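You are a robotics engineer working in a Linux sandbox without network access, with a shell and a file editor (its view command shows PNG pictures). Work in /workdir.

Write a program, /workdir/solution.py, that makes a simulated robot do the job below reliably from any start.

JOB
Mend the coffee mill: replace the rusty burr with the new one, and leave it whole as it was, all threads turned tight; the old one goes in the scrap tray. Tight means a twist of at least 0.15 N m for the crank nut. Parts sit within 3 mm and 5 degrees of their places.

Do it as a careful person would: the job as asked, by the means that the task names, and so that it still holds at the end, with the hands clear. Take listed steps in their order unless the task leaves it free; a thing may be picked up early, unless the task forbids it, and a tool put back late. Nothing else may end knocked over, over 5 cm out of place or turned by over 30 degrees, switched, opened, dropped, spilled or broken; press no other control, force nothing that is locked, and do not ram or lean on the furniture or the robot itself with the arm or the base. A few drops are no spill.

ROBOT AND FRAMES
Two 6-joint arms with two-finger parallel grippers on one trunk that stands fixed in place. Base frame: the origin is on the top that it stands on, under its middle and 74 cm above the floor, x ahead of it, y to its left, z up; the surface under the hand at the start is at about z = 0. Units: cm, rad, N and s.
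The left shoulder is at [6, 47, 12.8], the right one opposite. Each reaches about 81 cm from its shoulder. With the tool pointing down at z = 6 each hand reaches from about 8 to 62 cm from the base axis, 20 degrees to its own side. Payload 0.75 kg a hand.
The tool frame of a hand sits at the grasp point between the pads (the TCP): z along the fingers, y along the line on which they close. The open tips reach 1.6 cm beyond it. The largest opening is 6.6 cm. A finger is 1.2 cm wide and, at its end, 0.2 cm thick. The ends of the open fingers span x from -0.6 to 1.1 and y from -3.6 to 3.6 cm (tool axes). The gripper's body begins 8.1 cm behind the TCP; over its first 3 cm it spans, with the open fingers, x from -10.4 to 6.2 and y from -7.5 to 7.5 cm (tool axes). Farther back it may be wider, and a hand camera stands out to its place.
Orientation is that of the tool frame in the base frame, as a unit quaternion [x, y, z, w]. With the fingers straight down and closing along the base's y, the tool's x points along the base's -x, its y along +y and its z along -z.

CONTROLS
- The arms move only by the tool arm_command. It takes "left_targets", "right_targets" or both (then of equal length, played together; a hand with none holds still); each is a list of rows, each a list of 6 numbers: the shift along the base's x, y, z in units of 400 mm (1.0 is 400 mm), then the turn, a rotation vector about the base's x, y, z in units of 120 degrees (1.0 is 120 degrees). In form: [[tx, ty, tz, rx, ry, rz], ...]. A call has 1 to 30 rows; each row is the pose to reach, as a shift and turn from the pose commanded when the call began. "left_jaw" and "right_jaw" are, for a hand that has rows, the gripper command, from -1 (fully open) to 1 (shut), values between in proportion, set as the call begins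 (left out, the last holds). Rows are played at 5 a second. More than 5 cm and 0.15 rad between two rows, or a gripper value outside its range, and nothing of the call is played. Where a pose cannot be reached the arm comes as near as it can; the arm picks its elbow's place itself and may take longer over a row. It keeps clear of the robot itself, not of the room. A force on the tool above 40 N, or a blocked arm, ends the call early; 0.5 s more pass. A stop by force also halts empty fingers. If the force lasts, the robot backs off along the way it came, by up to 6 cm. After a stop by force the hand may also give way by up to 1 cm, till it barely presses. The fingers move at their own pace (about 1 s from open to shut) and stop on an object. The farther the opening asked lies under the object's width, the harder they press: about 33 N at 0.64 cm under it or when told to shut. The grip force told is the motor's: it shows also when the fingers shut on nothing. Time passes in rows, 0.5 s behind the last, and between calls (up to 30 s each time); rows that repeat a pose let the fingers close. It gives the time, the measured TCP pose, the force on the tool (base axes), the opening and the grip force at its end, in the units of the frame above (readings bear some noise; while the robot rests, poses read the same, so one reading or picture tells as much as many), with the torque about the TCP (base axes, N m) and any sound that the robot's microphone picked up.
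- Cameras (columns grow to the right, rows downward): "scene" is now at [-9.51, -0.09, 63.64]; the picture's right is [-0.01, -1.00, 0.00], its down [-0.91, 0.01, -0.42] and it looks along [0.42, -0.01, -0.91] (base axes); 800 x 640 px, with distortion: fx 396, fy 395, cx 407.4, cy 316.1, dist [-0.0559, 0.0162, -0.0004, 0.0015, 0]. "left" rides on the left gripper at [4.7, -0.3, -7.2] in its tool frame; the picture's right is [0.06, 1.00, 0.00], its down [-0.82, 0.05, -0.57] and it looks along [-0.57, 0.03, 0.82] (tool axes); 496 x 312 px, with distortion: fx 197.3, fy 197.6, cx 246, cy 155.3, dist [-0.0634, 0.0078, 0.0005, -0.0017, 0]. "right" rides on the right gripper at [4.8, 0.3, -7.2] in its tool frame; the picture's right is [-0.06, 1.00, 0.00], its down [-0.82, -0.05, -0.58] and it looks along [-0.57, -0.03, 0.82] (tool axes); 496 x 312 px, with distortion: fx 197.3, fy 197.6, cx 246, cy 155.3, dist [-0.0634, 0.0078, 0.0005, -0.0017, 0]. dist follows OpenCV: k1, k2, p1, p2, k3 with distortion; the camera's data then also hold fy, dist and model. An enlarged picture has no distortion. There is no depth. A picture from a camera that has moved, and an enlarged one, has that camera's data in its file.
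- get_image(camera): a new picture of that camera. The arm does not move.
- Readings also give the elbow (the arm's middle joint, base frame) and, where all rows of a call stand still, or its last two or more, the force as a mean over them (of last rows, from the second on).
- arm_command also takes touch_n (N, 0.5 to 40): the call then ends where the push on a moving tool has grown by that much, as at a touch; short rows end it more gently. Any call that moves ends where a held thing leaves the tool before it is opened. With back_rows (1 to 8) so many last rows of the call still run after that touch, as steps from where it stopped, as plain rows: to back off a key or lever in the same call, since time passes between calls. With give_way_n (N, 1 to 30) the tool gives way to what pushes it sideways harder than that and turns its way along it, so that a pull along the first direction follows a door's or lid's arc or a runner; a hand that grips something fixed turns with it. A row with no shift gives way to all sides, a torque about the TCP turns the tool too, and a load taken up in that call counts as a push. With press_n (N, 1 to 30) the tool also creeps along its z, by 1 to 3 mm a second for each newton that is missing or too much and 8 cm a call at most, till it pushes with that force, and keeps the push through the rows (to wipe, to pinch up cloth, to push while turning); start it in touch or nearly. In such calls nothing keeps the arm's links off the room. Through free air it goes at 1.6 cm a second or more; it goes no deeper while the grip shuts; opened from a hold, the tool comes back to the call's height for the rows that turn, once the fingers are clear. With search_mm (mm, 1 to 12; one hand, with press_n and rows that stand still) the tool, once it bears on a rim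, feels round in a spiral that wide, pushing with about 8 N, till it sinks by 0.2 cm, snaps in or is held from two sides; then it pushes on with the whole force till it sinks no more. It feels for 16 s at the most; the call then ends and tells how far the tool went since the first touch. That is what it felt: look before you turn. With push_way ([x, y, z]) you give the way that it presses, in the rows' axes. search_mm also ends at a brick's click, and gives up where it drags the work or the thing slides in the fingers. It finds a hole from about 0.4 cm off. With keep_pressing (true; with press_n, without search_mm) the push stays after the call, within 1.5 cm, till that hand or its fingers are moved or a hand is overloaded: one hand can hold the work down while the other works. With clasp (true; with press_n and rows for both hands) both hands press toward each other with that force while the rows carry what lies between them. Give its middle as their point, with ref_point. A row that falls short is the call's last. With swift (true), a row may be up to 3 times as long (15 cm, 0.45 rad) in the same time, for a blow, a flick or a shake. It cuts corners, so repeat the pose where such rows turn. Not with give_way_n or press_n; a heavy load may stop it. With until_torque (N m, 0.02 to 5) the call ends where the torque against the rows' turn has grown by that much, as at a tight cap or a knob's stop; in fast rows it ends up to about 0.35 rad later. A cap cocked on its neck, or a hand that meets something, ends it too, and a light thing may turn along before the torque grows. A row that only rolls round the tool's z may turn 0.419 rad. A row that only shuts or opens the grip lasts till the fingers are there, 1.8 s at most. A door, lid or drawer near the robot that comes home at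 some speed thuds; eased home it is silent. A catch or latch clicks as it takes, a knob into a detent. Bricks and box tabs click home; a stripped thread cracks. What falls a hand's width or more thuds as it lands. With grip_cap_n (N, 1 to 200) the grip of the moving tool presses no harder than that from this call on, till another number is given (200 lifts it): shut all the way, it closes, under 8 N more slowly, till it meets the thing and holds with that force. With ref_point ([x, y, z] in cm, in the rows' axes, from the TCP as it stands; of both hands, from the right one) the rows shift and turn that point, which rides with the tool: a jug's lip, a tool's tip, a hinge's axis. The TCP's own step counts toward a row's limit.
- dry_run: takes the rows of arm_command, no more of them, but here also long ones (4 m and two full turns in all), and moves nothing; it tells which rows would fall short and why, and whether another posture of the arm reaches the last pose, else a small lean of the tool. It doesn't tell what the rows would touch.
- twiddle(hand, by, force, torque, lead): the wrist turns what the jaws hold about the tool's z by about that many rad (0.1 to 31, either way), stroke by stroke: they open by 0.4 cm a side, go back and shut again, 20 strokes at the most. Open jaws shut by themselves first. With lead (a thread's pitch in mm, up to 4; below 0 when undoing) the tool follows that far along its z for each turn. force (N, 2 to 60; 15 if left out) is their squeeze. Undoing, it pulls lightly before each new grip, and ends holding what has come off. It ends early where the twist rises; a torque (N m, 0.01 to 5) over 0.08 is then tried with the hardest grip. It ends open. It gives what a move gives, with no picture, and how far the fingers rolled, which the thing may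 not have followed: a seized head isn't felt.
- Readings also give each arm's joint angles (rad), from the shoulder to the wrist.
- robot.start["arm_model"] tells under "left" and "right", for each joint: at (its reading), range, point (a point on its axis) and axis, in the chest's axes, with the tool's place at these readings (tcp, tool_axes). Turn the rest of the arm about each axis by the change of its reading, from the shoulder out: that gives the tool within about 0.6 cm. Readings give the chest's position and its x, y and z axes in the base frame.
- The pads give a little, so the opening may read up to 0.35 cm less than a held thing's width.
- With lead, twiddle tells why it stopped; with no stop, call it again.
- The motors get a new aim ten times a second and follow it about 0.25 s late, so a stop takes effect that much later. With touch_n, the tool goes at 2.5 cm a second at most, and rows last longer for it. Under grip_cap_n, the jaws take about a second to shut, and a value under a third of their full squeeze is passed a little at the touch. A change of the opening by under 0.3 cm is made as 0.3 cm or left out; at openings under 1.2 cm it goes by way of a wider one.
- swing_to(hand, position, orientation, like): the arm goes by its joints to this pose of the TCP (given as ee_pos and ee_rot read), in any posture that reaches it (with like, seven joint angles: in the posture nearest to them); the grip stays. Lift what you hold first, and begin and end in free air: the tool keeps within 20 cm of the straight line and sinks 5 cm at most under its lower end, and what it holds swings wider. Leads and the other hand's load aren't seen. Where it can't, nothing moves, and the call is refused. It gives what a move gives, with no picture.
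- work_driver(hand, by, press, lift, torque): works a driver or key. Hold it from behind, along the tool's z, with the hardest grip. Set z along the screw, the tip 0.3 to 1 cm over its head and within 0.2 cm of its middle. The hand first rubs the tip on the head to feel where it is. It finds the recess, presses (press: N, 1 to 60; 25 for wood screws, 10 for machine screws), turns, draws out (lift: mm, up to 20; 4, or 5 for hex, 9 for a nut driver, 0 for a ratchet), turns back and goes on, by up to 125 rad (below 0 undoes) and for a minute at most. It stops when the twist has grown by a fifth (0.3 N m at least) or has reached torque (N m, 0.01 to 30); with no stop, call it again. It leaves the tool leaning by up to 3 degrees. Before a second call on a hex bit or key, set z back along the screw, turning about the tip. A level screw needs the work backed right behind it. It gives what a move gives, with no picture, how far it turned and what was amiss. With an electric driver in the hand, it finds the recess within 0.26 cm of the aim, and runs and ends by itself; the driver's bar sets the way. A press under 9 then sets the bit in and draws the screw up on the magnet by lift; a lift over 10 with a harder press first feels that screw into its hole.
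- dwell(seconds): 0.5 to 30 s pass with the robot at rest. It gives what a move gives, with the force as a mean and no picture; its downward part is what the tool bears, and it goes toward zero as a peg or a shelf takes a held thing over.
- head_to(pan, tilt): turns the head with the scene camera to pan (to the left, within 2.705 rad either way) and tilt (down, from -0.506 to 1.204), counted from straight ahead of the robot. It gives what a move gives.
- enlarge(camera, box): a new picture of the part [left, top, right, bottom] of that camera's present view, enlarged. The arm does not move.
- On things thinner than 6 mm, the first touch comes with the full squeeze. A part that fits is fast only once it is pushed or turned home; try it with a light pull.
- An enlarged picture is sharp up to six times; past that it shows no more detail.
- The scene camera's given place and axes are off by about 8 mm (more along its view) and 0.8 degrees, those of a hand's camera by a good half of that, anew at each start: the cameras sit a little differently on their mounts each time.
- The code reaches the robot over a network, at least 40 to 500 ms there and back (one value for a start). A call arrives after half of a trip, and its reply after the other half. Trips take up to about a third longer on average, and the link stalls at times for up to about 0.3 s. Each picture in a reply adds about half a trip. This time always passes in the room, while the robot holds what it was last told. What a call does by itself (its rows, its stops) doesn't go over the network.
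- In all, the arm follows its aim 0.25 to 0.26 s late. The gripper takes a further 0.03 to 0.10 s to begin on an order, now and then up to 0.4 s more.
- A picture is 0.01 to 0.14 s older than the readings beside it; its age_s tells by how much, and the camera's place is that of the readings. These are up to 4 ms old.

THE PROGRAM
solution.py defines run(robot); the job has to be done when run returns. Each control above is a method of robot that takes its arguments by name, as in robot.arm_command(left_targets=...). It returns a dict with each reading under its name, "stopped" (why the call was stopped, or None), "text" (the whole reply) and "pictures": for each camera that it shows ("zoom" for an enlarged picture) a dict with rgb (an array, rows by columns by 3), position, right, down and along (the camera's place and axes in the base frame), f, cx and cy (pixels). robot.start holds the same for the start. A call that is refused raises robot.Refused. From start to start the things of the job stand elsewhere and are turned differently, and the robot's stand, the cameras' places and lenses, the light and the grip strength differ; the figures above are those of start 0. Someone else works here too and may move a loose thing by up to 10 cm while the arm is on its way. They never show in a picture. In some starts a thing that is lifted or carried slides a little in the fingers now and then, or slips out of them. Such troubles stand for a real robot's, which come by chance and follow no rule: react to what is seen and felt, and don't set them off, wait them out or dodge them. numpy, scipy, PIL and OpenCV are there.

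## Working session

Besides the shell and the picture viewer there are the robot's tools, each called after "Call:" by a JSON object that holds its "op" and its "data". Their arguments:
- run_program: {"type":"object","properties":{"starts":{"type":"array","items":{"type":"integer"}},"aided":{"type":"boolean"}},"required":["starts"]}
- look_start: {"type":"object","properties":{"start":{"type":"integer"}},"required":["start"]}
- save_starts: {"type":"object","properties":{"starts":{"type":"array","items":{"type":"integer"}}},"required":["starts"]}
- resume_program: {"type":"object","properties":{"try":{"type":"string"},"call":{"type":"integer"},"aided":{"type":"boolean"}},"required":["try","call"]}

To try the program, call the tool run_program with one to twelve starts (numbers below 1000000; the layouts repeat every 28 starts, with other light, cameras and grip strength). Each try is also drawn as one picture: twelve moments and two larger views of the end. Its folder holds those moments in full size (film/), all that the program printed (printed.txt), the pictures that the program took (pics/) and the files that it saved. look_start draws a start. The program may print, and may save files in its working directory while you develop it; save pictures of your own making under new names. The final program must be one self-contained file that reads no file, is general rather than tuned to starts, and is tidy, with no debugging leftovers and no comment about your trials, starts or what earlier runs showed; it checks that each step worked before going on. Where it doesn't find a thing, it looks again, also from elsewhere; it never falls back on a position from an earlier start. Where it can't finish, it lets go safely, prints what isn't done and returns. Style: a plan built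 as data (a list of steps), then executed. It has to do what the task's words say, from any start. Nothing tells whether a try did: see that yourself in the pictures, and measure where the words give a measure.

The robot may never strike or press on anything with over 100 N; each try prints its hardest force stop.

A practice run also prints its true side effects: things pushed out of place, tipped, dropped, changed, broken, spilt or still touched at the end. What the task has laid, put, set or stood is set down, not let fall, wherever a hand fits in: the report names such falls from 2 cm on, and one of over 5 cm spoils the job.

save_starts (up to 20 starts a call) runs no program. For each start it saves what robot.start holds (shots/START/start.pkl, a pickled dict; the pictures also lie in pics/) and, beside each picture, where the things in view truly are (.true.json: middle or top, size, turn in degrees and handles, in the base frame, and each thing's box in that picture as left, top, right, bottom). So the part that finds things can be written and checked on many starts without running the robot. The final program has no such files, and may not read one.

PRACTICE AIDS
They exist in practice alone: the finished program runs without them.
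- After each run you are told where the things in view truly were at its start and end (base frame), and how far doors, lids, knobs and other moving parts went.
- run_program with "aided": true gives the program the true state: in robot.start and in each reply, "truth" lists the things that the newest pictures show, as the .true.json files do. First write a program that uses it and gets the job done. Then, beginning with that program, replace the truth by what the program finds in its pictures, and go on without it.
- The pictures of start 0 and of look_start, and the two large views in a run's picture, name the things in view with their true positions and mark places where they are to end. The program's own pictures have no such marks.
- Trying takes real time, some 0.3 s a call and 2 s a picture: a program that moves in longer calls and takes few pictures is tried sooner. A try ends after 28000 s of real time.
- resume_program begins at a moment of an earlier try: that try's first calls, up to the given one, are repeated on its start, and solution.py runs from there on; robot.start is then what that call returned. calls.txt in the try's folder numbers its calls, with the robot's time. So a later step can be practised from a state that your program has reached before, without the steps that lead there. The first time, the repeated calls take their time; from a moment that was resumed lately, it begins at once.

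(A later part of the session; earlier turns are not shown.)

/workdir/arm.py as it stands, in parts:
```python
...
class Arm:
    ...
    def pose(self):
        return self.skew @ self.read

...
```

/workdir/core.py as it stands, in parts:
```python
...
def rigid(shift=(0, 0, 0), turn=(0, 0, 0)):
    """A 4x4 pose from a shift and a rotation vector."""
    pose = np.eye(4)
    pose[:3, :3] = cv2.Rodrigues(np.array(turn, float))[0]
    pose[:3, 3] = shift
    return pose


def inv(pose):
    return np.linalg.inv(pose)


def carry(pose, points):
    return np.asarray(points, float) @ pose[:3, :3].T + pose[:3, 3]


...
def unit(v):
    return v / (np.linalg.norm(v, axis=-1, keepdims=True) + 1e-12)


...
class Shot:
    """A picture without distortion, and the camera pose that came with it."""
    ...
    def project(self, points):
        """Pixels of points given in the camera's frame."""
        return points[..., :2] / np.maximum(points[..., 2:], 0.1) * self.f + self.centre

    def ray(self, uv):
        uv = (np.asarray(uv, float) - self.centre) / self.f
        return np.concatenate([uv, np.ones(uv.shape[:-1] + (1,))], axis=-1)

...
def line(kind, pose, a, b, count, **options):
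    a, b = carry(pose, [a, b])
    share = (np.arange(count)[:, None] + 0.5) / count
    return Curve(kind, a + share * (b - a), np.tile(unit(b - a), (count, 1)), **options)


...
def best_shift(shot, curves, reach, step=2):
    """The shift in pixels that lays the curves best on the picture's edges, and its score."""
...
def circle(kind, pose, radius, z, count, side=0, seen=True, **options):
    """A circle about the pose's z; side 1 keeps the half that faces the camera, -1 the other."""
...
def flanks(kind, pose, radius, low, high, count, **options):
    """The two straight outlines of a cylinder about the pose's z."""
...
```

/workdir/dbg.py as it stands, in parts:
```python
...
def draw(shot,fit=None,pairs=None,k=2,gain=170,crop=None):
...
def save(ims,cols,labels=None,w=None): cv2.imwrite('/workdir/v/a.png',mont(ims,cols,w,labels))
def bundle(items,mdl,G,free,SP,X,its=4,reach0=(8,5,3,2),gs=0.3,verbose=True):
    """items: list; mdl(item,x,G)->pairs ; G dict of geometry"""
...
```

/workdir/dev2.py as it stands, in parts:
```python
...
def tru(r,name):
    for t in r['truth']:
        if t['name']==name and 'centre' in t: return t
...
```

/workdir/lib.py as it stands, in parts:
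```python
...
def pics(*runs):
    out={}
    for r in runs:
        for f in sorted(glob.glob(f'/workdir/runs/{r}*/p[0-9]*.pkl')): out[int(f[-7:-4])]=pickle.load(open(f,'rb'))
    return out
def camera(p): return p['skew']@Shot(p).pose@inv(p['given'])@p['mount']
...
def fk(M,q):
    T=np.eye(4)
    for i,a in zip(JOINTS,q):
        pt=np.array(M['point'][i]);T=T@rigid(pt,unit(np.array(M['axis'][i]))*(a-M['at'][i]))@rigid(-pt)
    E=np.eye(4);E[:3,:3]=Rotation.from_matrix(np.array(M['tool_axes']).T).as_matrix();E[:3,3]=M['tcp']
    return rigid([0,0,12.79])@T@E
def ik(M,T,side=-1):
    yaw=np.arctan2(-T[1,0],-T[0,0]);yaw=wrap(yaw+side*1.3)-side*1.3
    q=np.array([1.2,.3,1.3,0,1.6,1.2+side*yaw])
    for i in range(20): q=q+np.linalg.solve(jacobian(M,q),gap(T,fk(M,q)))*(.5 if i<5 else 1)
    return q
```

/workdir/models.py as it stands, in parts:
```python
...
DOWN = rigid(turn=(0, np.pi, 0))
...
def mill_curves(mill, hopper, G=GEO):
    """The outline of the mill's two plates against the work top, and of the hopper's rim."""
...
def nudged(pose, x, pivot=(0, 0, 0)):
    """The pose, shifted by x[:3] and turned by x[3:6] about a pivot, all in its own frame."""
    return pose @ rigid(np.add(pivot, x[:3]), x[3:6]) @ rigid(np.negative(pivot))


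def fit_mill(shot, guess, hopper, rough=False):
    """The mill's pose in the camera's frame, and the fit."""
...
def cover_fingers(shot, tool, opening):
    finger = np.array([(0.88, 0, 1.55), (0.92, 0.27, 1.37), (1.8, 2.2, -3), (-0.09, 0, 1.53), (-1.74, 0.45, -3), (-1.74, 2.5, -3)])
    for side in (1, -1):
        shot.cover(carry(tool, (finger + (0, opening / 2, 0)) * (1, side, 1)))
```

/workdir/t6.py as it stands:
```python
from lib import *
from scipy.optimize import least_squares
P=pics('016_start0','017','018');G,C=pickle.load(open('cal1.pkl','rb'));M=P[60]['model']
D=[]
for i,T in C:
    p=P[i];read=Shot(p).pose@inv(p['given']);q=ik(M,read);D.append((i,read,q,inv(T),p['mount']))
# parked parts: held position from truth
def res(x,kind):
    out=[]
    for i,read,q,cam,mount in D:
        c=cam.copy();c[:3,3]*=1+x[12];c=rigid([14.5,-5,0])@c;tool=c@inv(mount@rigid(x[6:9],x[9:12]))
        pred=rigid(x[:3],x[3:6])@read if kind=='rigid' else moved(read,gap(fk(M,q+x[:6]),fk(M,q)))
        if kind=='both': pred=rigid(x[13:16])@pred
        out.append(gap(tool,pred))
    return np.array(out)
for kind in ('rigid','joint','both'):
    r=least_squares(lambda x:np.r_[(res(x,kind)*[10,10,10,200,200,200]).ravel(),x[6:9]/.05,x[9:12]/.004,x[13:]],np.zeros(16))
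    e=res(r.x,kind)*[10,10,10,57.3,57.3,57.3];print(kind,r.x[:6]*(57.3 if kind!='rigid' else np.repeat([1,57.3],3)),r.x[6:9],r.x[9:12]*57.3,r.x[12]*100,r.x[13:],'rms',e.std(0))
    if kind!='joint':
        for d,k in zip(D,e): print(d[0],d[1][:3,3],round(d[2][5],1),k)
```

View /workdir/v/a.png

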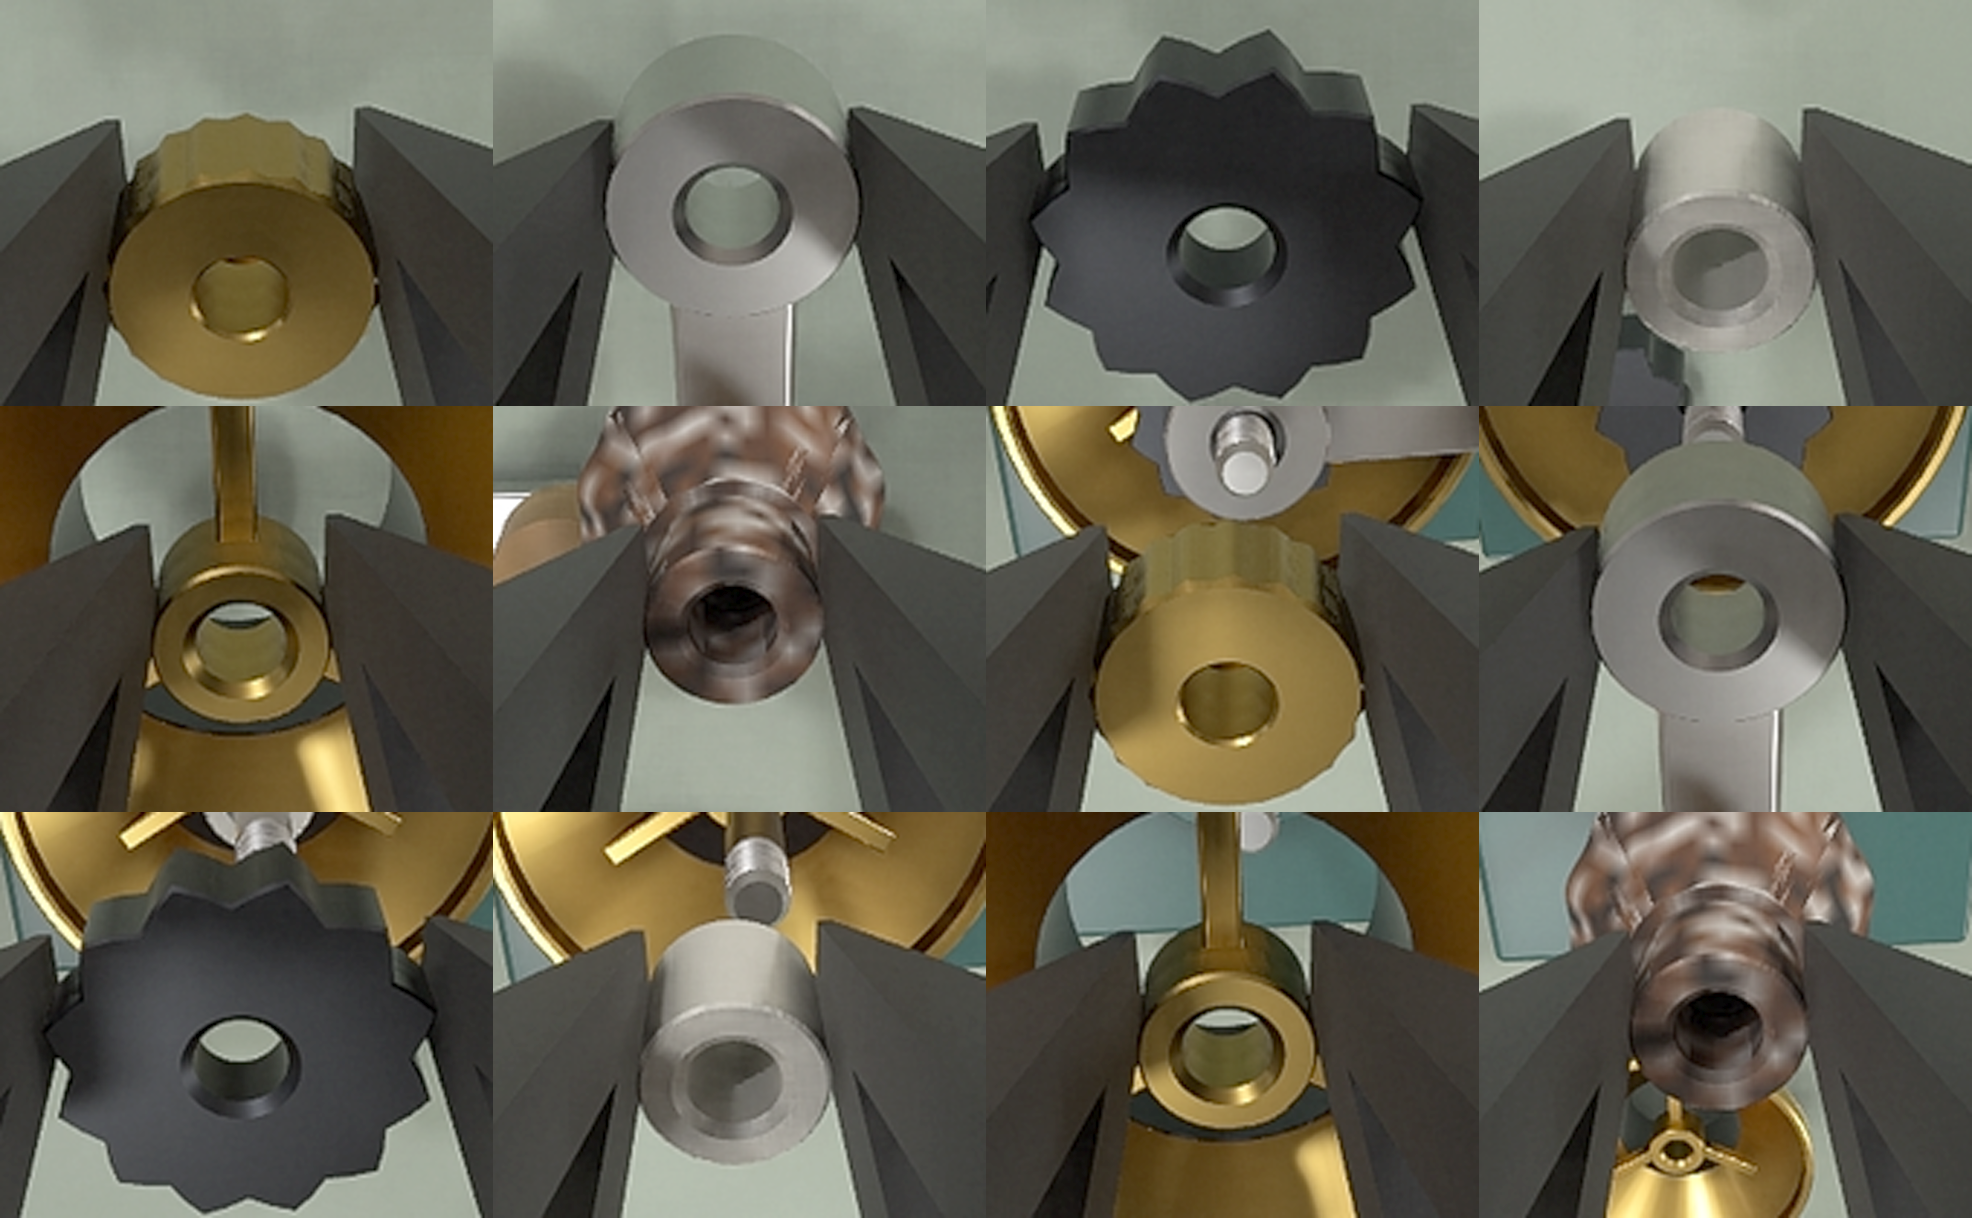

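```bash
cd /workdir && python t6.py | grep -E '^(rigid|joint|both)'; cat shots/3/pics/000_scene.true.json 2>/dev/null | python -c "
import json,sys
d=json.load(sys.stdin)
for t in (d if isinstance(d,list) else d['things']): print(t)" | cut -c1-260; ls shots/3 shots/3/pics; cat mont.py; cat runs/016_start0/log.txt | cut -c1-170 | sed -n 1,30p
```

```text
rigid [ 0.71 -0.26 -0.83 -0.02 -2.01  2.63] [ 0.   -0.03 -0.02] [ 0.03  0.45 -0.15] 0.5108133167479223 [0. 0. 0.] rms [0.86 0.96 0.61 0.09 0.11 0.23]
joint [ 0.83  0.54 -0.29 -2.06 -0.62 -2.24] [ 0.   -0.02 -0.01] [0.06 0.19 0.12] 0.9255652773915579 [0. 0. 0.] rms [0.25 0.14 0.19 0.06 0.1  0.11]
both [ 0.59  0.29 -0.08 -2.06 -0.59 -2.48] [-0.   -0.02 -0.01] [0.06 0.18 0.13] 0.8894326449689457 [-0.15  0.15 -0.08] rms [0.22 0.12 0.2  0.06 0.1  0.11]
{'name': 'coffee mill', 'centre': [19.5, 5.0, 8.6], 'size': [13.2, 13.2, 17.1], 'yaw': 90.0, 'tilt': 0, 'foot_top_z': [0.0, 17.1], 'box': [380, 284, 465, 375]}
{'name': 'new burr', 'centre': [36.1, -28.7, 1.5], 'size': [3.8, 3.8, 3.0], 'yaw': 145.0, 'tilt': 0, 'foot_top_z': [0.0, 3.0], 'box': [595, 284, 616, 304]}
{'name': 'bean hopper', 'centre': [19.5, 5.0, 10.1], 'size': [8.8, 8.8, 5.6], 'yaw': 90.0, 'tilt': 0, 'foot_top_z': [7.3, 12.9], 'box': [398, 279, 454, 331]}
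{'name': 'setting ring', 'centre': [19.5, 5.0, 14.0], 'size': [3.8, 3.8, 1.0], 'yaw': 90.0, 'tilt': 0, 'foot_top_z': [13.5, 14.5], 'box': [414, 291, 440, 311]}
{'name': 'mill crank', 'centre': [19.5, 7.2, 16.0], 'size': [6.9, 2.4, 3.1], 'yaw': 90.0, 'tilt': 0, 'foot_top_z': [14.5, 17.6], 'box': [390, 275, 435, 303]}
{'name': 'crank nut', 'centre': [19.5, 5.0, 16.7], 'size': [2.6, 2.6, 1.7], 'yaw': 90.0, 'tilt': 0, 'foot_top_z': [15.9, 17.6], 'box': [419, 279, 437, 298]}
{'name': 'rusty burr', 'centre': [19.5, 5.0, 8.8], 'size': [3.8, 3.8, 3.0], 'yaw': 90.0, 'tilt': 0, 'foot_top_z': [7.3, 10.3], 'box': [414, 308, 436, 321]}
{'name': 'scrap tray', 'top': [23.4, 38.1, 0.4], 'size': [12.0, 12.0], 'yaw': 84.0}
{'name': 'scrap tray', 'centre': [23.4, 38.1, 1.3], 'size': [13.0, 13.0, 2.6], 'yaw': 84.0, 'tilt': 0, 'foot_top_z': [0.0, 2.6], 'box': [219, 246, 307, 319]}
{'name': 'spares tray', 'centre': [20.8, -26.8, 0.8], 'size': [13.0, 13.0, 1.6], 'yaw': 74.0, 'tilt': 0, 'foot_top_z': [0.0, 1.6], 'box': [552, 321, 640, 410]}
shots/3:
pics
start.pkl

shots/3/pics:
000_left.json
000_left.png
000_left.true.json
000_right.json
000_right.png
000_right.true.json
000_scene.json
000_scene.png
000_scene.true.json
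import sys,cv2,numpy as np
def mont(ims,cols,w=None,labels=None):
    if w: ims=[cv2.resize(i,(w,int(i.shape[0]*w/i.shape[1])),interpolation=cv2.INTER_AREA if w<i.shape[1] else cv2.INTER_CUBIC) for i in ims]
    H=max(i.shape[0] for i in ims);W=max(i.shape[1] for i in ims)
    rows=(len(ims)+cols-1)//cols
    o=np.zeros((rows*H,cols*W,3),np.uint8)
    for k,i in enumerate(ims):
        i=i.copy()
        if labels: cv2.putText(i,str(labels[k]),(4,16),0,0.5,(0,255,255),1)
        o[k//cols*H:k//cols*H+i.shape[0],k%cols*W:k%cols*W+i.shape[1]]=i
    return o
if __name__=='__main__':
    out,cols,w=sys.argv[1],int(sys.argv[2]),int(sys.argv[3])
    fs=sys.argv[4:]
    cv2.imwrite(out,mont([cv2.imread(f) for f in fs],cols,w,[f.split('/')[-1][:-4] if 'shots' not in f else f.split('/')[1] for f in fs]))
  sight 1  change [ 0.06  0.35 -0.23  0.56 -2.13  2.78] share 0.78 mill [14.5, -5.0, 8.6] 90.0 0
  sight 2  change [-0.05  0.03 -0.03  0.04  0.06  0.08] share 0.76 mill [14.5, -5.0, 8.6] 90.0 0
  sight 3  change [ 0.08 -0.21 -0.11  0.   -0.01  0.01] share 0.78 mill [14.5, -5.0, 8.6] 90.0 0
at4 r t=20.2 p=[14.5  -5.   18.24] err=[-0.   -0.    0.29  0.55  0.07  0.12] F=[1.2 6.7 3.1] Tz=0.01 o=4.0 g=0.1 
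grip r t=21.9 p=[14.8  -5.03 18.22] err=[ 0.3  -0.03  0.27  0.5  -0.43 -0.14] F=[3.4 4.6 1.3] Tz=0.09 o=2.35 g=16.8 
turn r t=25.5 p=[14.77 -5.03 18.3 ] err=[   0.27   -0.03    0.35    0.78    0.3  -120.57] F=[3.1 2.8 2.9] Tz=-0.03 o=2.33 g=19.7 
   TRUTH 4 crank nut [14.5, -5.0, 16.8] [2.6, 2.6, 1.7] yaw -33.0 tilt 0 [16.0, 17.7]
back r t=30.2 p=[14.47 -5.04 18.26] err=[-0.03 -0.04  0.31  0.43 -0.12  0.27] F=[-1.6 -1.2 -0.4] Tz=0.01 o=4.03 g=0.0 
  sight 5  change [-0.12  0.    0.01  0.01  0.    0.05] share 0.68 mill [14.5, -5.0, 8.6] 90.0 0
   nut [14.5, -5.0, 16.8] -33.0 0 crank 90.0
at4 r t=38.8 p=[14.59 -4.95 17.85] err=[ 0.09  0.05 -0.15 -0.17  0.01 -0.1 ] F=[1.  6.  1.2] Tz=-0.06 o=4.03 g=0.1 
grip r t=40.4 p=[14.7  -4.98 17.85] err=[ 0.2   0.02 -0.15 -0.17  0.01 -0.01] F=[1.9 7.8 0.2] Tz=0.01 o=2.49 g=17.7 
turn r t=44.1 p=[14.85 -5.   17.89] err=[   0.35   -0.     -0.11    0.21   -0.3  -120.76] F=[3.2 6.4 1.4] Tz=-0.08 o=2.33 g=19.1 
   TRUTH 6 crank nut [14.5, -5.0, 16.9] [2.6, 2.6, 1.7] yaw -168.0 tilt 0 [16.0, 17.8]
back r t=48.6 p=[14.59 -5.   17.87] err=[ 0.09 -0.   -0.13 -0.14 -0.15  0.15] F=[ 0.7  1.2 -0.4] Tz=0.02 o=4.05 g=0.1 
  sight 7  change [-0.01 -0.03 -0.02  0.01  0.01  0.04] share 0.66 mill [14.5, -5.0, 8.6] 90.0 0
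   nut [14.5, -5.0, 16.9] -168.0 0 crank 90.0
at3 r t=55.2 p=[14.54 -5.06 18.15] err=[ 0.04 -0.06  0.05 -0.16  0.02 -0.06] F=[1.9 4.6 1.9] Tz=0.05 o=4.05 g=0.0 
grip r t=57.0 p=[14.68 -5.05 18.13] err=[ 0.18 -0.05  0.03 -0.09 -0.29 -0.13] F=[2.3 7.8 2.2] Tz=0.03 o=2.49 g=18.0 
turn r t=60.7 p=[14.86 -5.07 18.21] err=[   0.36   -0.07    0.11    0.59   -0.21 -120.83] F=[4.6 7.  5. ] Tz=0.0 o=2.33 g=17.7 
   TRUTH 8 crank nut [14.5, -5.0, 17.0] [2.6, 2.6, 1.7] yaw 57.0 tilt 0 [16.1, 17.8]
back r t=65.2 p=[14.46 -5.08 18.19] err=[-0.04 -0.08  0.09 -0.1   0.12  0.35] F=[-1.2 -4.9 -3.7] Tz=0.02 o=4.05 g=0.1 
  sight 9  change [ 0.01  0.01  0.01 -0.   -0.    0.02] share 0.69 mill [14.5, -5.0, 8.6] 90.0 0
   nut [14.5, -5.0, 17.0] 57.0 0 crank 90.0
at4 r t=73.8 p=[14.53 -5.04 18.25] err=[ 0.03 -0.04  0.05  0.1  -0.01 -0.1 ] F=[2.1 2.3 1.1] Tz=0.02 o=4.05 g=0.1 
grip r t=75.4 p=[14.66 -5.   18.24] err=[ 0.16 -0.    0.04  0.32 -0.29 -0.19] F=[1.2 6.2 3.6] Tz=0.03 o=2.49 g=19.8 
turn r t=79.1 p=[14.79 -5.04 18.29] err=[   0.29   -0.04    0.09    0.32    0.13 -120.69] F=[ 0.4 -6.3 -3.3] Tz=-0.08 o=2.33 g=18.3 
   TRUTH 10 crank nut [14.5, -5.0, 17.1] [2.6, 2.6, 1.7] yaw -77.0 tilt 0 [16.2, 17.9]
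back r t=83.7 p=[14.61 -5.07 18.3 ] err=[ 0.11 -0.07  0.1   0.03 -0.11  0.22] F=[ 1.  -1.9 -1. ] Tz=0.03 o=4.05 g=0.1 
  sight 11  change [-0.02 -0.02  0.    0.   -0.01  0.02] share 0.68 mill [14.5, -5.0, 8.6] 90.0 0
```

```bash
cd /workdir && cat > t8.py <<'E'
from lib import *
ims=[]
for s in range(28):
    st=pickle.load(open(f'shots/{s}/start.pkl','rb'));ims.append(st['pictures']['scene']['rgb'][120:520,60:760,::-1])
save(ims,5,[str(i) for i in range(28)],400)
E
python t8.py
```

```text
(no output)
```

View /workdir/v/a.png

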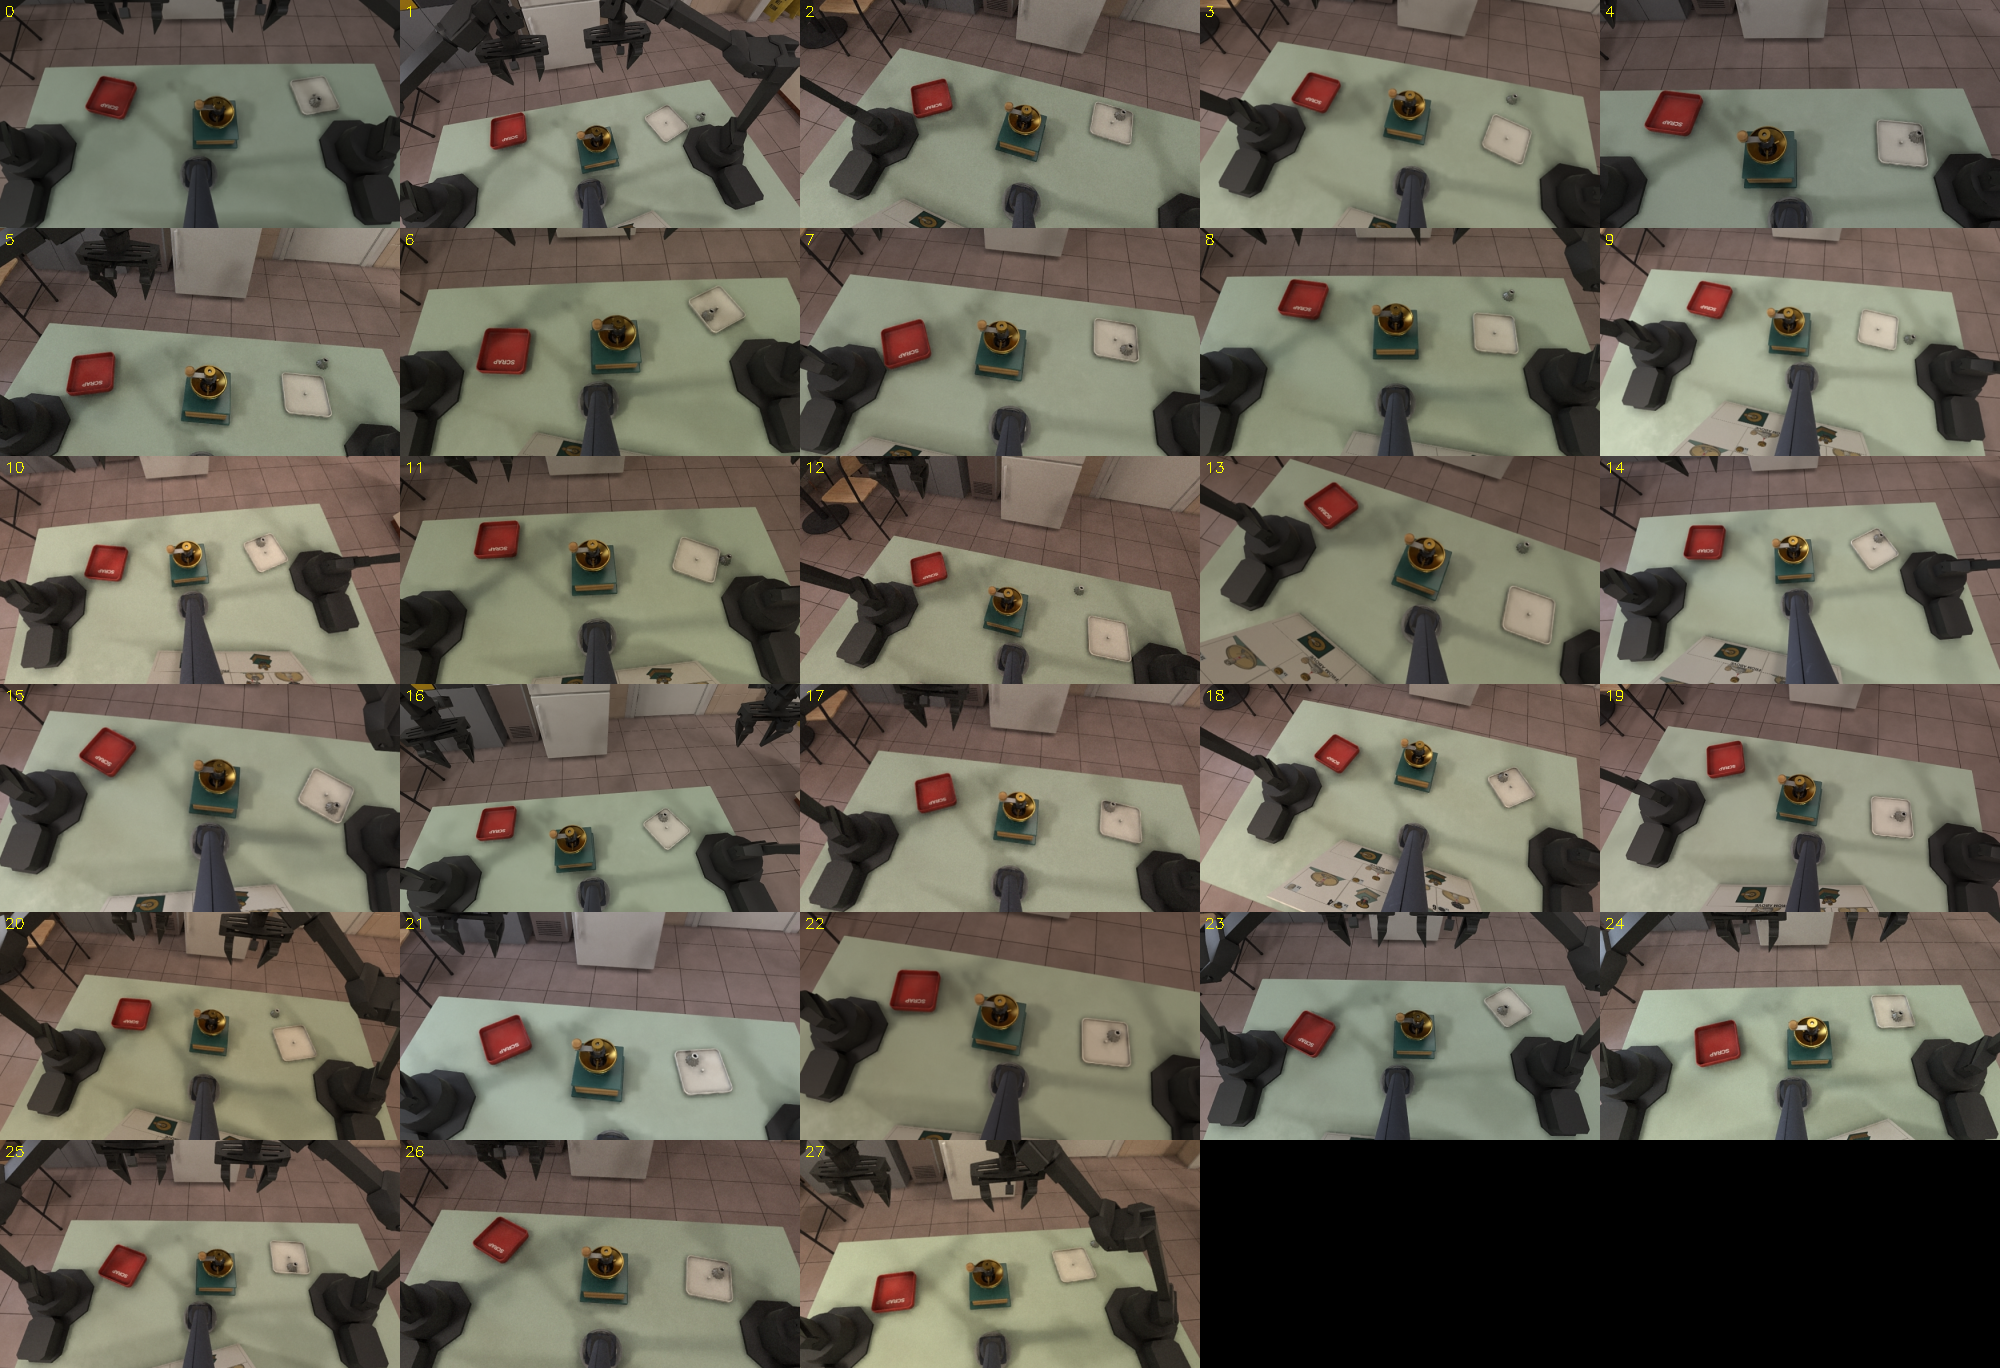

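```bash
cd /workdir && mkdir -p old && cp core.py models.py arm.py dev2.py lib.py old/ && cat > t9.py <<'E'
from lib import *
P=pics('016_start0','017','018')
G=dict(w=6.0,rb=.2,z0=6.5,wb=6.6,zb=1.0,r=4.36,zl=12.13,zt=12.87,rr=.08,tr=.3,tc=16.98,sr=.4,tl=15.9,nr=1.24,nh=.43,tz=17.15,nz=17.58,s1=2.9,s2=3.3,sz=7.7)
PLATE_Z=7.27
def tip(mill,G,base=True):
    c=[circle('any',mill,G['tr'],G['tz'],24),circle('any',mill,G['sr'],G['tc'],24,-1)]
    if base: c+=[circle('down',mill,G['sr'],G['tl'],24,1)]+flanks('any',mill,G['sr'],G['tl'],G['tc'],8)
    return c
def mdl(S,x,G):
    s,T,i=S;T=nudged(T,x,(0,0,12));c=mill_curves(T,i<69,G)
    if i<=3: c+=[circle('any',T,G['nr'],G['nz'],48,-1),circle('any',T,G['nh'],G['nz'],24)]
    else: c+=tip(T,G,i>=48)
    return [(s,k) for k in c]
items=[]
for i in (1,2,3,33,38,39,40,41,48,49,50,56,59,66,67,74,76,77,84,86,87,88,89,90,91,92):
    p=P[i];s=Shot(p);cover_fingers(s,inv(p['mount']),p['opening']);T=inv(camera(p))@rigid([14.5,-5,0])
    T,f=fit_mill(s,T,i<69,True);items.append((s,T,i))
SP=[1]*3+[.05]*3
G,F=bundle(items,mdl,G,['rb','z0','wb','zb','r','zl','zt','tr','tc','sr','tl','nr','nh','tz'],SP,[np.zeros(6)]*len(items),its=7,reach0=(6,4,3,2))
print([round(f.share,2) for f in F])
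pickle.dump((G,[(i,nudged(T,f.x,(0,0,12))) for (s,T,i),f in zip(items,F)]),open('cal1.pkl','wb'))
save([draw(S[0],f,k=2) for S,f in zip(items,F) if S[2] in (2,56,84,88)],2)
E
python t9.py; python t6.py | grep -E '^(rigid|joint|both)'
```

```text
{'rb': (0.286, 0.03), 'z0': (6.387, 0.097), 'wb': (6.622, 0.008), 'zb': (0.99, 0.047), 'r': (4.371, 0.008), 'zl': (12.105, 0.032), 'zt': (12.895, 0.015), 'tr': (0.298, 0.002), 'tc': (16.979, 0.018), 'sr': (0.395, 0.002), 'tl': (15.897, 0.018), 'nr': (1.246, 0.007), 'nh': (0.433, 0.005), 'tz': (17.142, 0.018)} share 0.85 rms 0.27
[np.float64(0.83), np.float64(0.83), np.float64(0.84), np.float64(0.77), np.float64(0.91), np.float64(0.84), np.float64(0.82), np.float64(0.88), np.float64(0.9), np.float64(0.88), np.float64(0.93), np.float64(0.88), np.float64(0.91), np.float64(0.86), np.float64(0.75), np.float64(0.86), np.float64(0.87), np.float64(0.83), np.float64(0.85), np.float64(0.86), np.float64(0.84), np.float64(0.82), np.float64(0.8), np.float64(1.12), np.float64(0.79), np.float64(0.77)]
rigid [ 0.69 -0.29 -1.   -0.04 -2.02  2.69] [ 0.01 -0.03 -0.02] [ 0.    0.47 -0.15] -0.6726511020447254 [0. 0. 0.] rms [0.87 0.94 0.57 0.09 0.1  0.31]
joint [ 0.85  0.56 -0.1  -2.08 -0.82 -2.26] [-0.   -0.02 -0.01] [0.04 0.2  0.14] -0.07763410454291297 [0. 0. 0.] rms [0.23 0.17 0.19 0.07 0.09 0.16]
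both [ 0.67  0.45 -0.26 -2.08 -0.55 -2.44] [-0.   -0.02 -0.01] [0.04 0.2  0.14] -0.2564327781711237 [-0.12  0.07 -0.22] rms [0.22 0.12 0.2  0.07 0.09 0.16]
```

View /workdir/v/a.png

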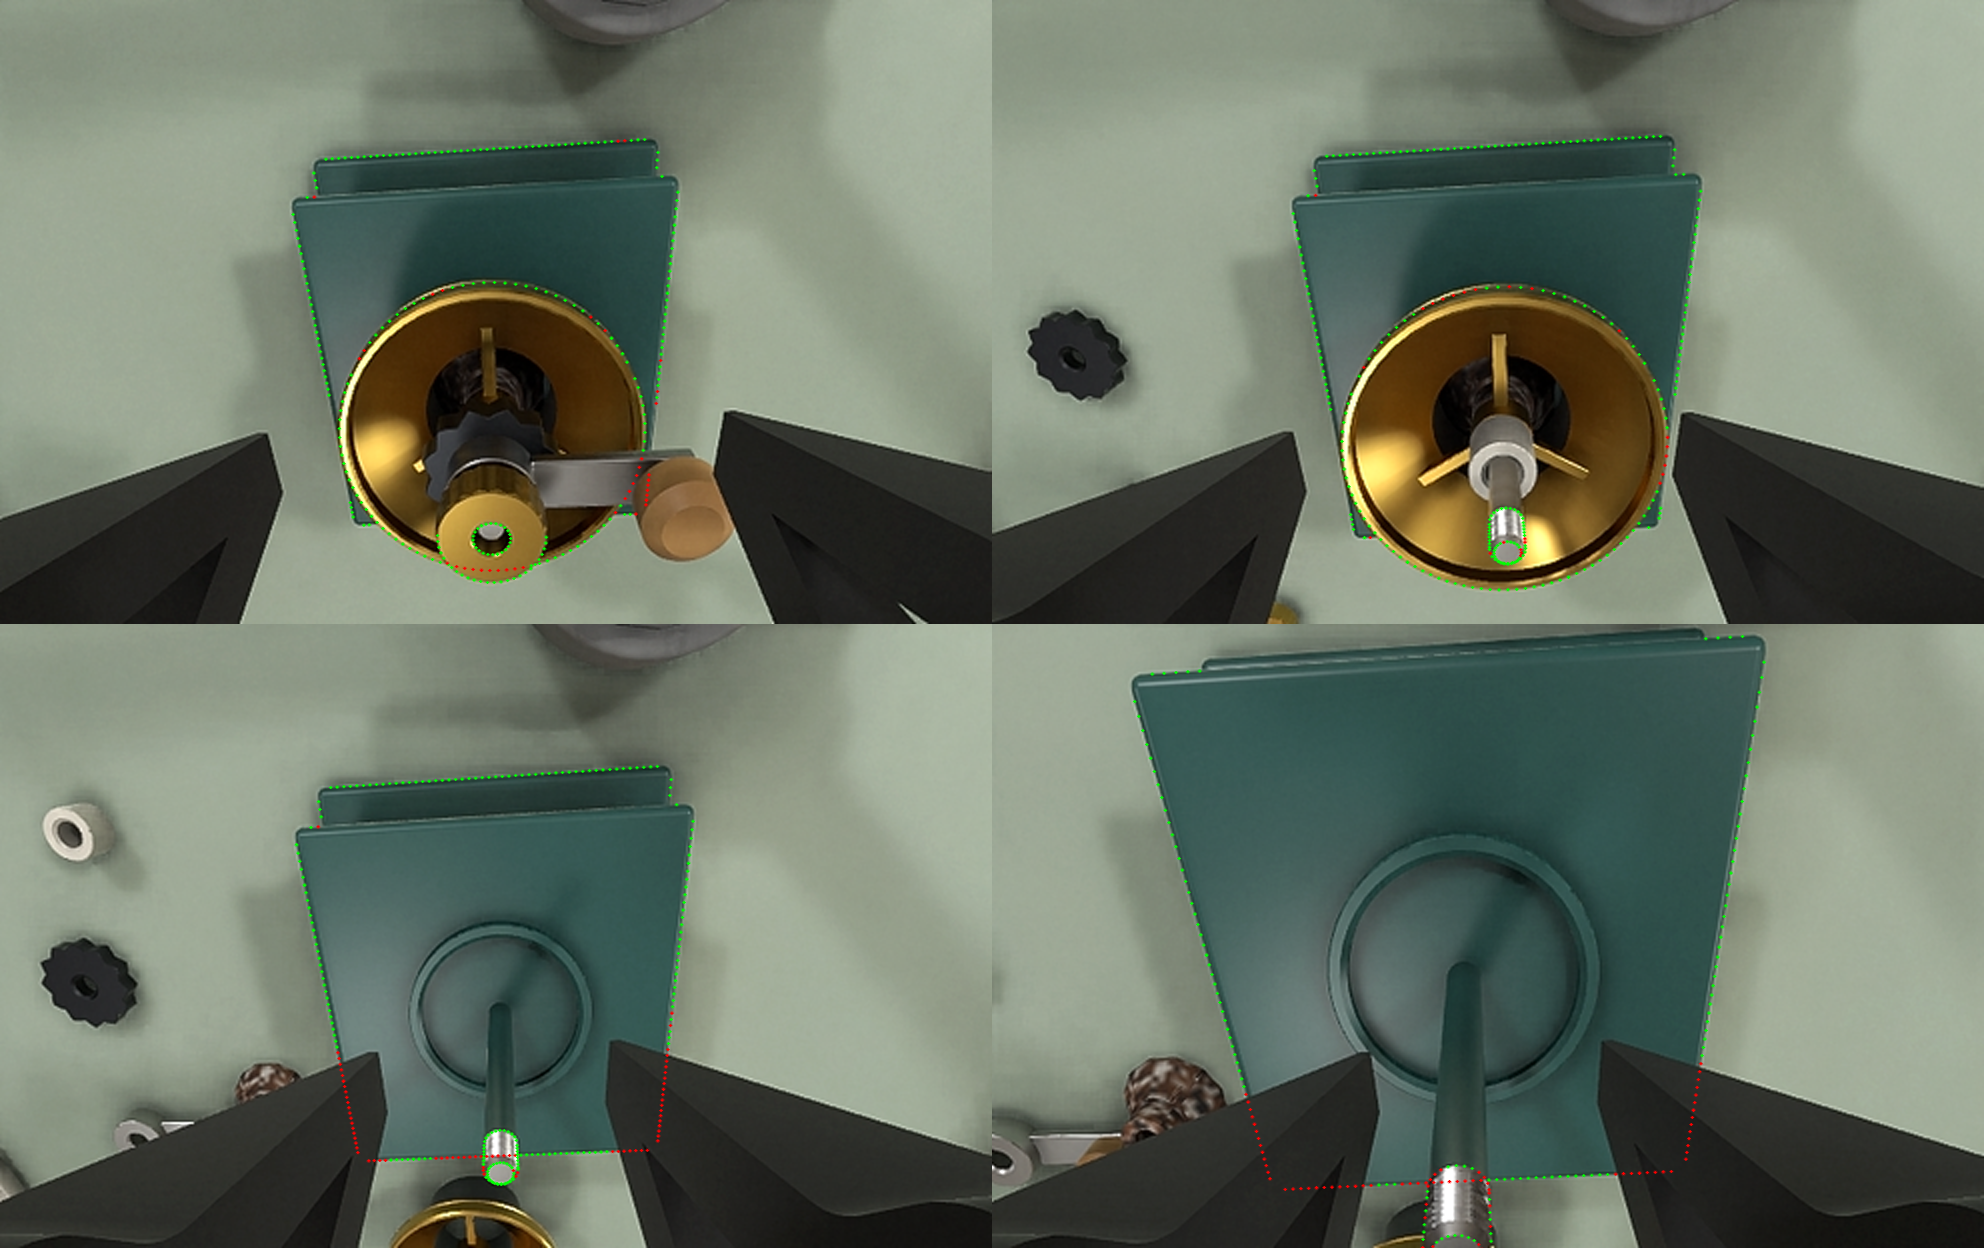

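```bash
cd /workdir && cat > t10.py <<'E'
from lib import *
from scipy.optimize import least_squares
P=pics('016_start0','017','018');G0,C=pickle.load(open('cal1.pkl','rb'));M=P[60]['model'];C=dict(C)
off=np.radians([.85,.56,-.1,-2.08,-.82,-2.26]);mc=rigid([0,-.02,-.01],np.radians([.04,.2,.14]))
def cam(i):
    if i in C: return rigid([14.5,-5,0])@inv(C[i])
    p=P[i];read=Shot(p).pose@inv(p['given']);q=ik(M,read);return fk(M,q+off)@inv(fk(M,q))@read@p['mount']@mc
def bore(T,G,h): return [circle('any',T,G['c'],h,32),circle('any',T,G['b'],h-G['cd'],24,-1)]
def nut(T,G): return [circle('any',T,G['r'],1.7,48,1),circle('any',T,G['r2'],1.68,48,-1),circle('any',T,G['b'],1.7,32),circle('any',T,G['rl'],G['zl'],48,1)]
def sleeve(T,G): return [circle('any',T,G['r'],1.8,48,1),circle('any',T,G['r2'],1.77,48,-1),circle('any',T,.89,G['zl'],48,1)]+bore(T,G,1.8)+flanks('any',T,.9,.1,1.7,8)
def crank(T,G):
    k=T@rigid([0,G['k'],0])
    return [circle('any',T,G['r'],1.4,48,1),circle('any',T,G['r2'],1.37,48,-1),circle('any',T,1.19,G['zl'],48,1)]+bore(T,G,1.4)+[line('any',T,(G['w'],3.4,G['az']),(G['w'],1.4,G['az']),12),line('any',T,(-G['w'],1.4,G['az']),(-G['w'],3.4,G['az']),12),circle('any',k,G['kr'],G['kz'],24),circle('any',k,G['kR'],G['kZ'],32,-1)]
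def ring(T,G):
    out=[];eye=inv(T)[:3,3]
    a=np.arange(25)*np.pi/12;v=np.column_stack([np.cos(a),np.sin(a)])*np.where(np.arange(25)%2,G['ri'],G['ro'])[:,None]
    for p,q in zip(v[1:],v):
        facing=(eye[:2]-p)@[p[1]-q[1],q[0]-p[0]]>0;z=G['zl'] if facing else .98
        out.append(line('dark',T,(*p,z),(*q,z),3))
    return out+bore(T,G,1.0)
def hopper(T,G):
    c=[circle('any',T,G['r'],4.4,32,1),circle('any',T,G['r2'],4.37,32,-1)]+bore(T,G,4.4)+[circle('brass',T,G['R']-.08,5.52,100,-1,swell=.08),circle('any',T,G['R']-.08,G['zl'],100,1,swell=.08),circle('any',T,G['n'],G['nz'],48,-1)]
    for k in range(3):
        S=T@rigid(turn=(0,0,np.pi+k*2*np.pi/3));c+=[line('any',S,(1.1,G['w'],G['sz']),(2.8,G['w'],G['sz']),10),line('any',S,(2.8,-G['w'],G['sz']),(1.1,-G['w'],G['sz']),10)]
    return c
def burr(T,G): return [circle('any',T,G['r2'],2.97,48,-1),circle('any',T,G['c'],3,32),circle('any',T,G['R'],G['zl'],64,1)]
B=dict(c=.62,b=.5,cd=.12)
J={'nut':(nut,dict(r=1.24,r2=1.26,b=.43,rl=1.28,zl=.05),'crank nut',{1:15.87,2:15.87,3:15.87,31:16.63,32:16.63,36:0,37:0},{33:.95,34:.95,35:.95}),
'crank':(crank,dict(r=1.16,r2=1.19,zl=.03,w=.6,az=.6,k=4.5,kr=.55,kz=3.1,kR=1.,kZ=2.5,**B),'mill crank',{38:14.47,39:14.47,40:14.47,41:14.47,45:0,46:0,47:0},{42:1.85,43:1.85,44:1.85}),
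'ring':(ring,dict(ri=1.62,ro=1.92,zl=.02,**B),'setting ring',{48:13.47,49:13.47,50:13.47,54:0,55:0},{51:1.5,52:1.5,53:1.5}),
'sleeve':(sleeve,dict(r=.86,r2=.89,zl=.03,**B),'spacer sleeve',{56:11.67,59:11.67,64:0,65:0},{61:2,62:2,63:2}),
'hopper':(hopper,dict(r=.86,r2=.89,R=4.37,zl=4.9,n=2.5,nz=2.4,w=.15,sz=4.1,**B),'bean hopper',{66:7.27,67:7.27,68:7.27,72:0,73:0},{69:5.25,70:5.25,71:5.25}),
'burr':(burr,dict(r2=.89,c=.62,R=1.85,zl=.1),'rusty burr',{74:7.27,76:7.27,77:7.27,82:0,83:0},{79:3.9,80:3.9,81:3.9})}
ims=[]
for name in sys.argv[1:]:
    fn,G,tn,rest,held=J[name];items=[];H={'nut':1.7,'crank':1.4,'ring':1,'sleeve':1.8,'hopper':4.4,'burr':3}[name]
    for i in [*rest,*held]:
        p=P[i];s=Shot(p);cover_fingers(s,inv(p['mount']),p['opening']);t=tru(p,tn);W=cam(i)
        if i in rest:
            c=np.array(t['centre'] if t else [14.5,-5,0])-([0,2.25,0] if name=='crank' and t else 0);T=inv(W)@rigid([c[0],c[1],rest[i]],(0,0,np.radians((t['yaw'] if t else 90)-90)));sp=[.3,.3,.05,.005,.005,.1]
            if name=='crank': sp[3:5]=.08,.03
        else:
            T=inv(p['mount'])@rigid([.3,0,held[i]])@DOWN@rigid(turn=(0,0,-np.pi/2*(name=='crank')));sp=[.3,.3,.3,.02,.02,.1]
        sh,_=best_shift(s,fn(T,G),30 if rest.get(i)==0 else 12,1);v=unit(carry(T,(0,0,H)));T=rigid(turn=np.cross(v,unit(s.ray(s.project(v)+sh))))@T
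        items.append((s,T,i,np.array(sp)))
    mdl=lambda S,x,G:[(S[0],c) for c in fn(nudged(S[1],x*S[3],(0,0,H)),G)]
    print(name);G,F=bundle(items,mdl,G,list(G),[1]*6,[np.zeros(6)]*len(items),its=7,reach0=(5,3,2),gs=.1)
    for S,f in zip(items,F):
        print('  ',S[2],'%.2f'%f.share,f.x*S[3]*[1,1,1,57,57,57],f.error*S[3]*[1,1,1,57,57,57]);r=(5.5 if name in('hopper','crank') else 2.6)*S[0].f/S[1][2,3]
        ims.append(cv2.resize(draw(S[0],f,k=4,crop=r),(330,330),interpolation=cv2.INTER_AREA))
save(ims,6)
E
python t10.py nut sleeve ring
```

```text
nut
{'r': (1.206, 0.004), 'r2': (1.241, 0.003), 'b': (0.441, 0.002), 'rl': (1.205, 0.008), 'zl': (-0.028, 0.029)} share 0.78 rms 0.42
   1 0.85 [-0.11  0.03  0.01  0.02  0.07  0.  ] [0.02 0.01 0.04 0.26 0.25 5.7 ]
   2 0.90 [-0.01 -0.01  0.03 -0.02 -0.   -0.  ] [0.02 0.01 0.03 0.25 0.24 5.7 ]
   3 0.79 [ 0.02  0.    0.03 -0.06 -0.04  0.01] [0.01 0.01 0.03 0.23 0.25 5.7 ]
   31 0.82 [-0.03 -0.05  0.03 -0.05  0.07  0.  ] [0.01 0.01 0.03 0.25 0.25 5.7 ]
   32 0.71 [-0.01 -0.04  0.02 -0.01  0.01 -0.  ] [0.01 0.01 0.02 0.24 0.25 5.7 ]
   36 0.78 [ 0.05 -0.01 -0.05 -0.01 -0.05  0.01] [0.01 0.01 0.03 0.25 0.26 5.7 ]
   37 0.85 [ 0.06 -0.04 -0.03 -0.05 -0.    0.  ] [0.01 0.01 0.04 0.26 0.26 5.7 ]
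   33 0.63 [ 0.26 -0.01 -0.34 -0.33  1.12  0.06] [0.03 0.01 0.04 0.7  0.57 5.69]
   34 0.71 [ 0.58 -0.02 -0.76 -0.24 -1.47 -0.03] [0.02 0.01 0.03 0.49 0.4  5.69]
   35 0.72 [ 0.46 -0.02 -0.59  0.24 -0.02  0.  ] [0.02 0.01 0.03 0.52 0.4  5.7 ]
sleeve
{'r': (0.905, 0.004), 'r2': (0.89, 0.004), 'zl': (-0.072, 0.025), 'c': (0.574, 0.003), 'b': (0.447, 0.008), 'cd': (0.11, 0.027)} share 0.65 rms 0.43
   56 0.79 [-0.11 -0.04  0.02 -0.    0.01 -0.  ] [0.02 0.01 0.04 0.25 0.25 5.7 ]
   59 0.83 [-0.02  0.01  0.03  0.1  -0.03  0.  ] [0.01 0.   0.03 0.21 0.21 5.7 ]
   64 0.96 [-0.   -0.02 -0.01  0.04  0.05  0.  ] [0.01 0.   0.03 0.22 0.22 5.7 ]
   65 0.92 [-0.02 -0.03 -0.01  0.01  0.05  0.  ] [0.01 0.01 0.04 0.25 0.24 5.7 ]
   61 0.28 [-0.04 -0.05  0.11 -0.15 -0.49 -0.02] [0.04 0.01 0.06 0.56 0.61 5.7 ]
   62 0.30 [-0.06  0.   -0.07 -1.04 -0.78 -0.06] [0.04 0.01 0.06 0.67 0.83 5.7 ]
   63 0.43 [ 0.47 -0.13 -0.66  0.75  1.14  0.09] [0.03 0.01 0.05 0.59 0.54 5.69]
ring
{'ri': (1.644, 0.006), 'ro': (1.902, 0.007), 'zl': (-0.009, 0.021), 'c': (0.572, 0.002), 'b': (0.586, 0.008), 'cd': (0.261, 0.028)} share 0.53 rms 0.37
   48 0.39 [ -0.08  -0.02  -0.01   0.02  -0.   -14.17] [0.03 0.01 0.05 0.28 0.28 0.93]
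   49 0.30 [-0.01  0.02  0.01  0.   -0.02 -1.97] [0.02 0.01 0.04 0.28 0.28 1.7 ]
   50 0.29 [-0.02 -0.01 -0.    0.    0.   -5.3 ] [0.02 0.   0.03 0.28 0.28 0.78]
   54 0.71 [-0.01 -0.01 -0.03 -0.02  0.07 14.96] [0.01 0.   0.03 0.27 0.26 0.3 ]
   55 0.83 [ 0.03 -0.02  0.02 -0.02 -0.   14.95] [0.01 0.01 0.04 0.28 0.27 0.35]
   51 0.24 [-0.11  0.04  0.18  0.16 -0.67 -6.53] [0.03 0.01 0.04 0.86 0.88 0.59]
   52 0.74 [ 0.13  0.16  0.02  0.63  1.6  15.55] [0.01 0.   0.02 0.47 0.53 0.27]
   53 0.75 [  0.13   0.16   0.02   0.33   1.63 -14.18] [0.01 0.   0.02 0.45 0.42 0.28]
```

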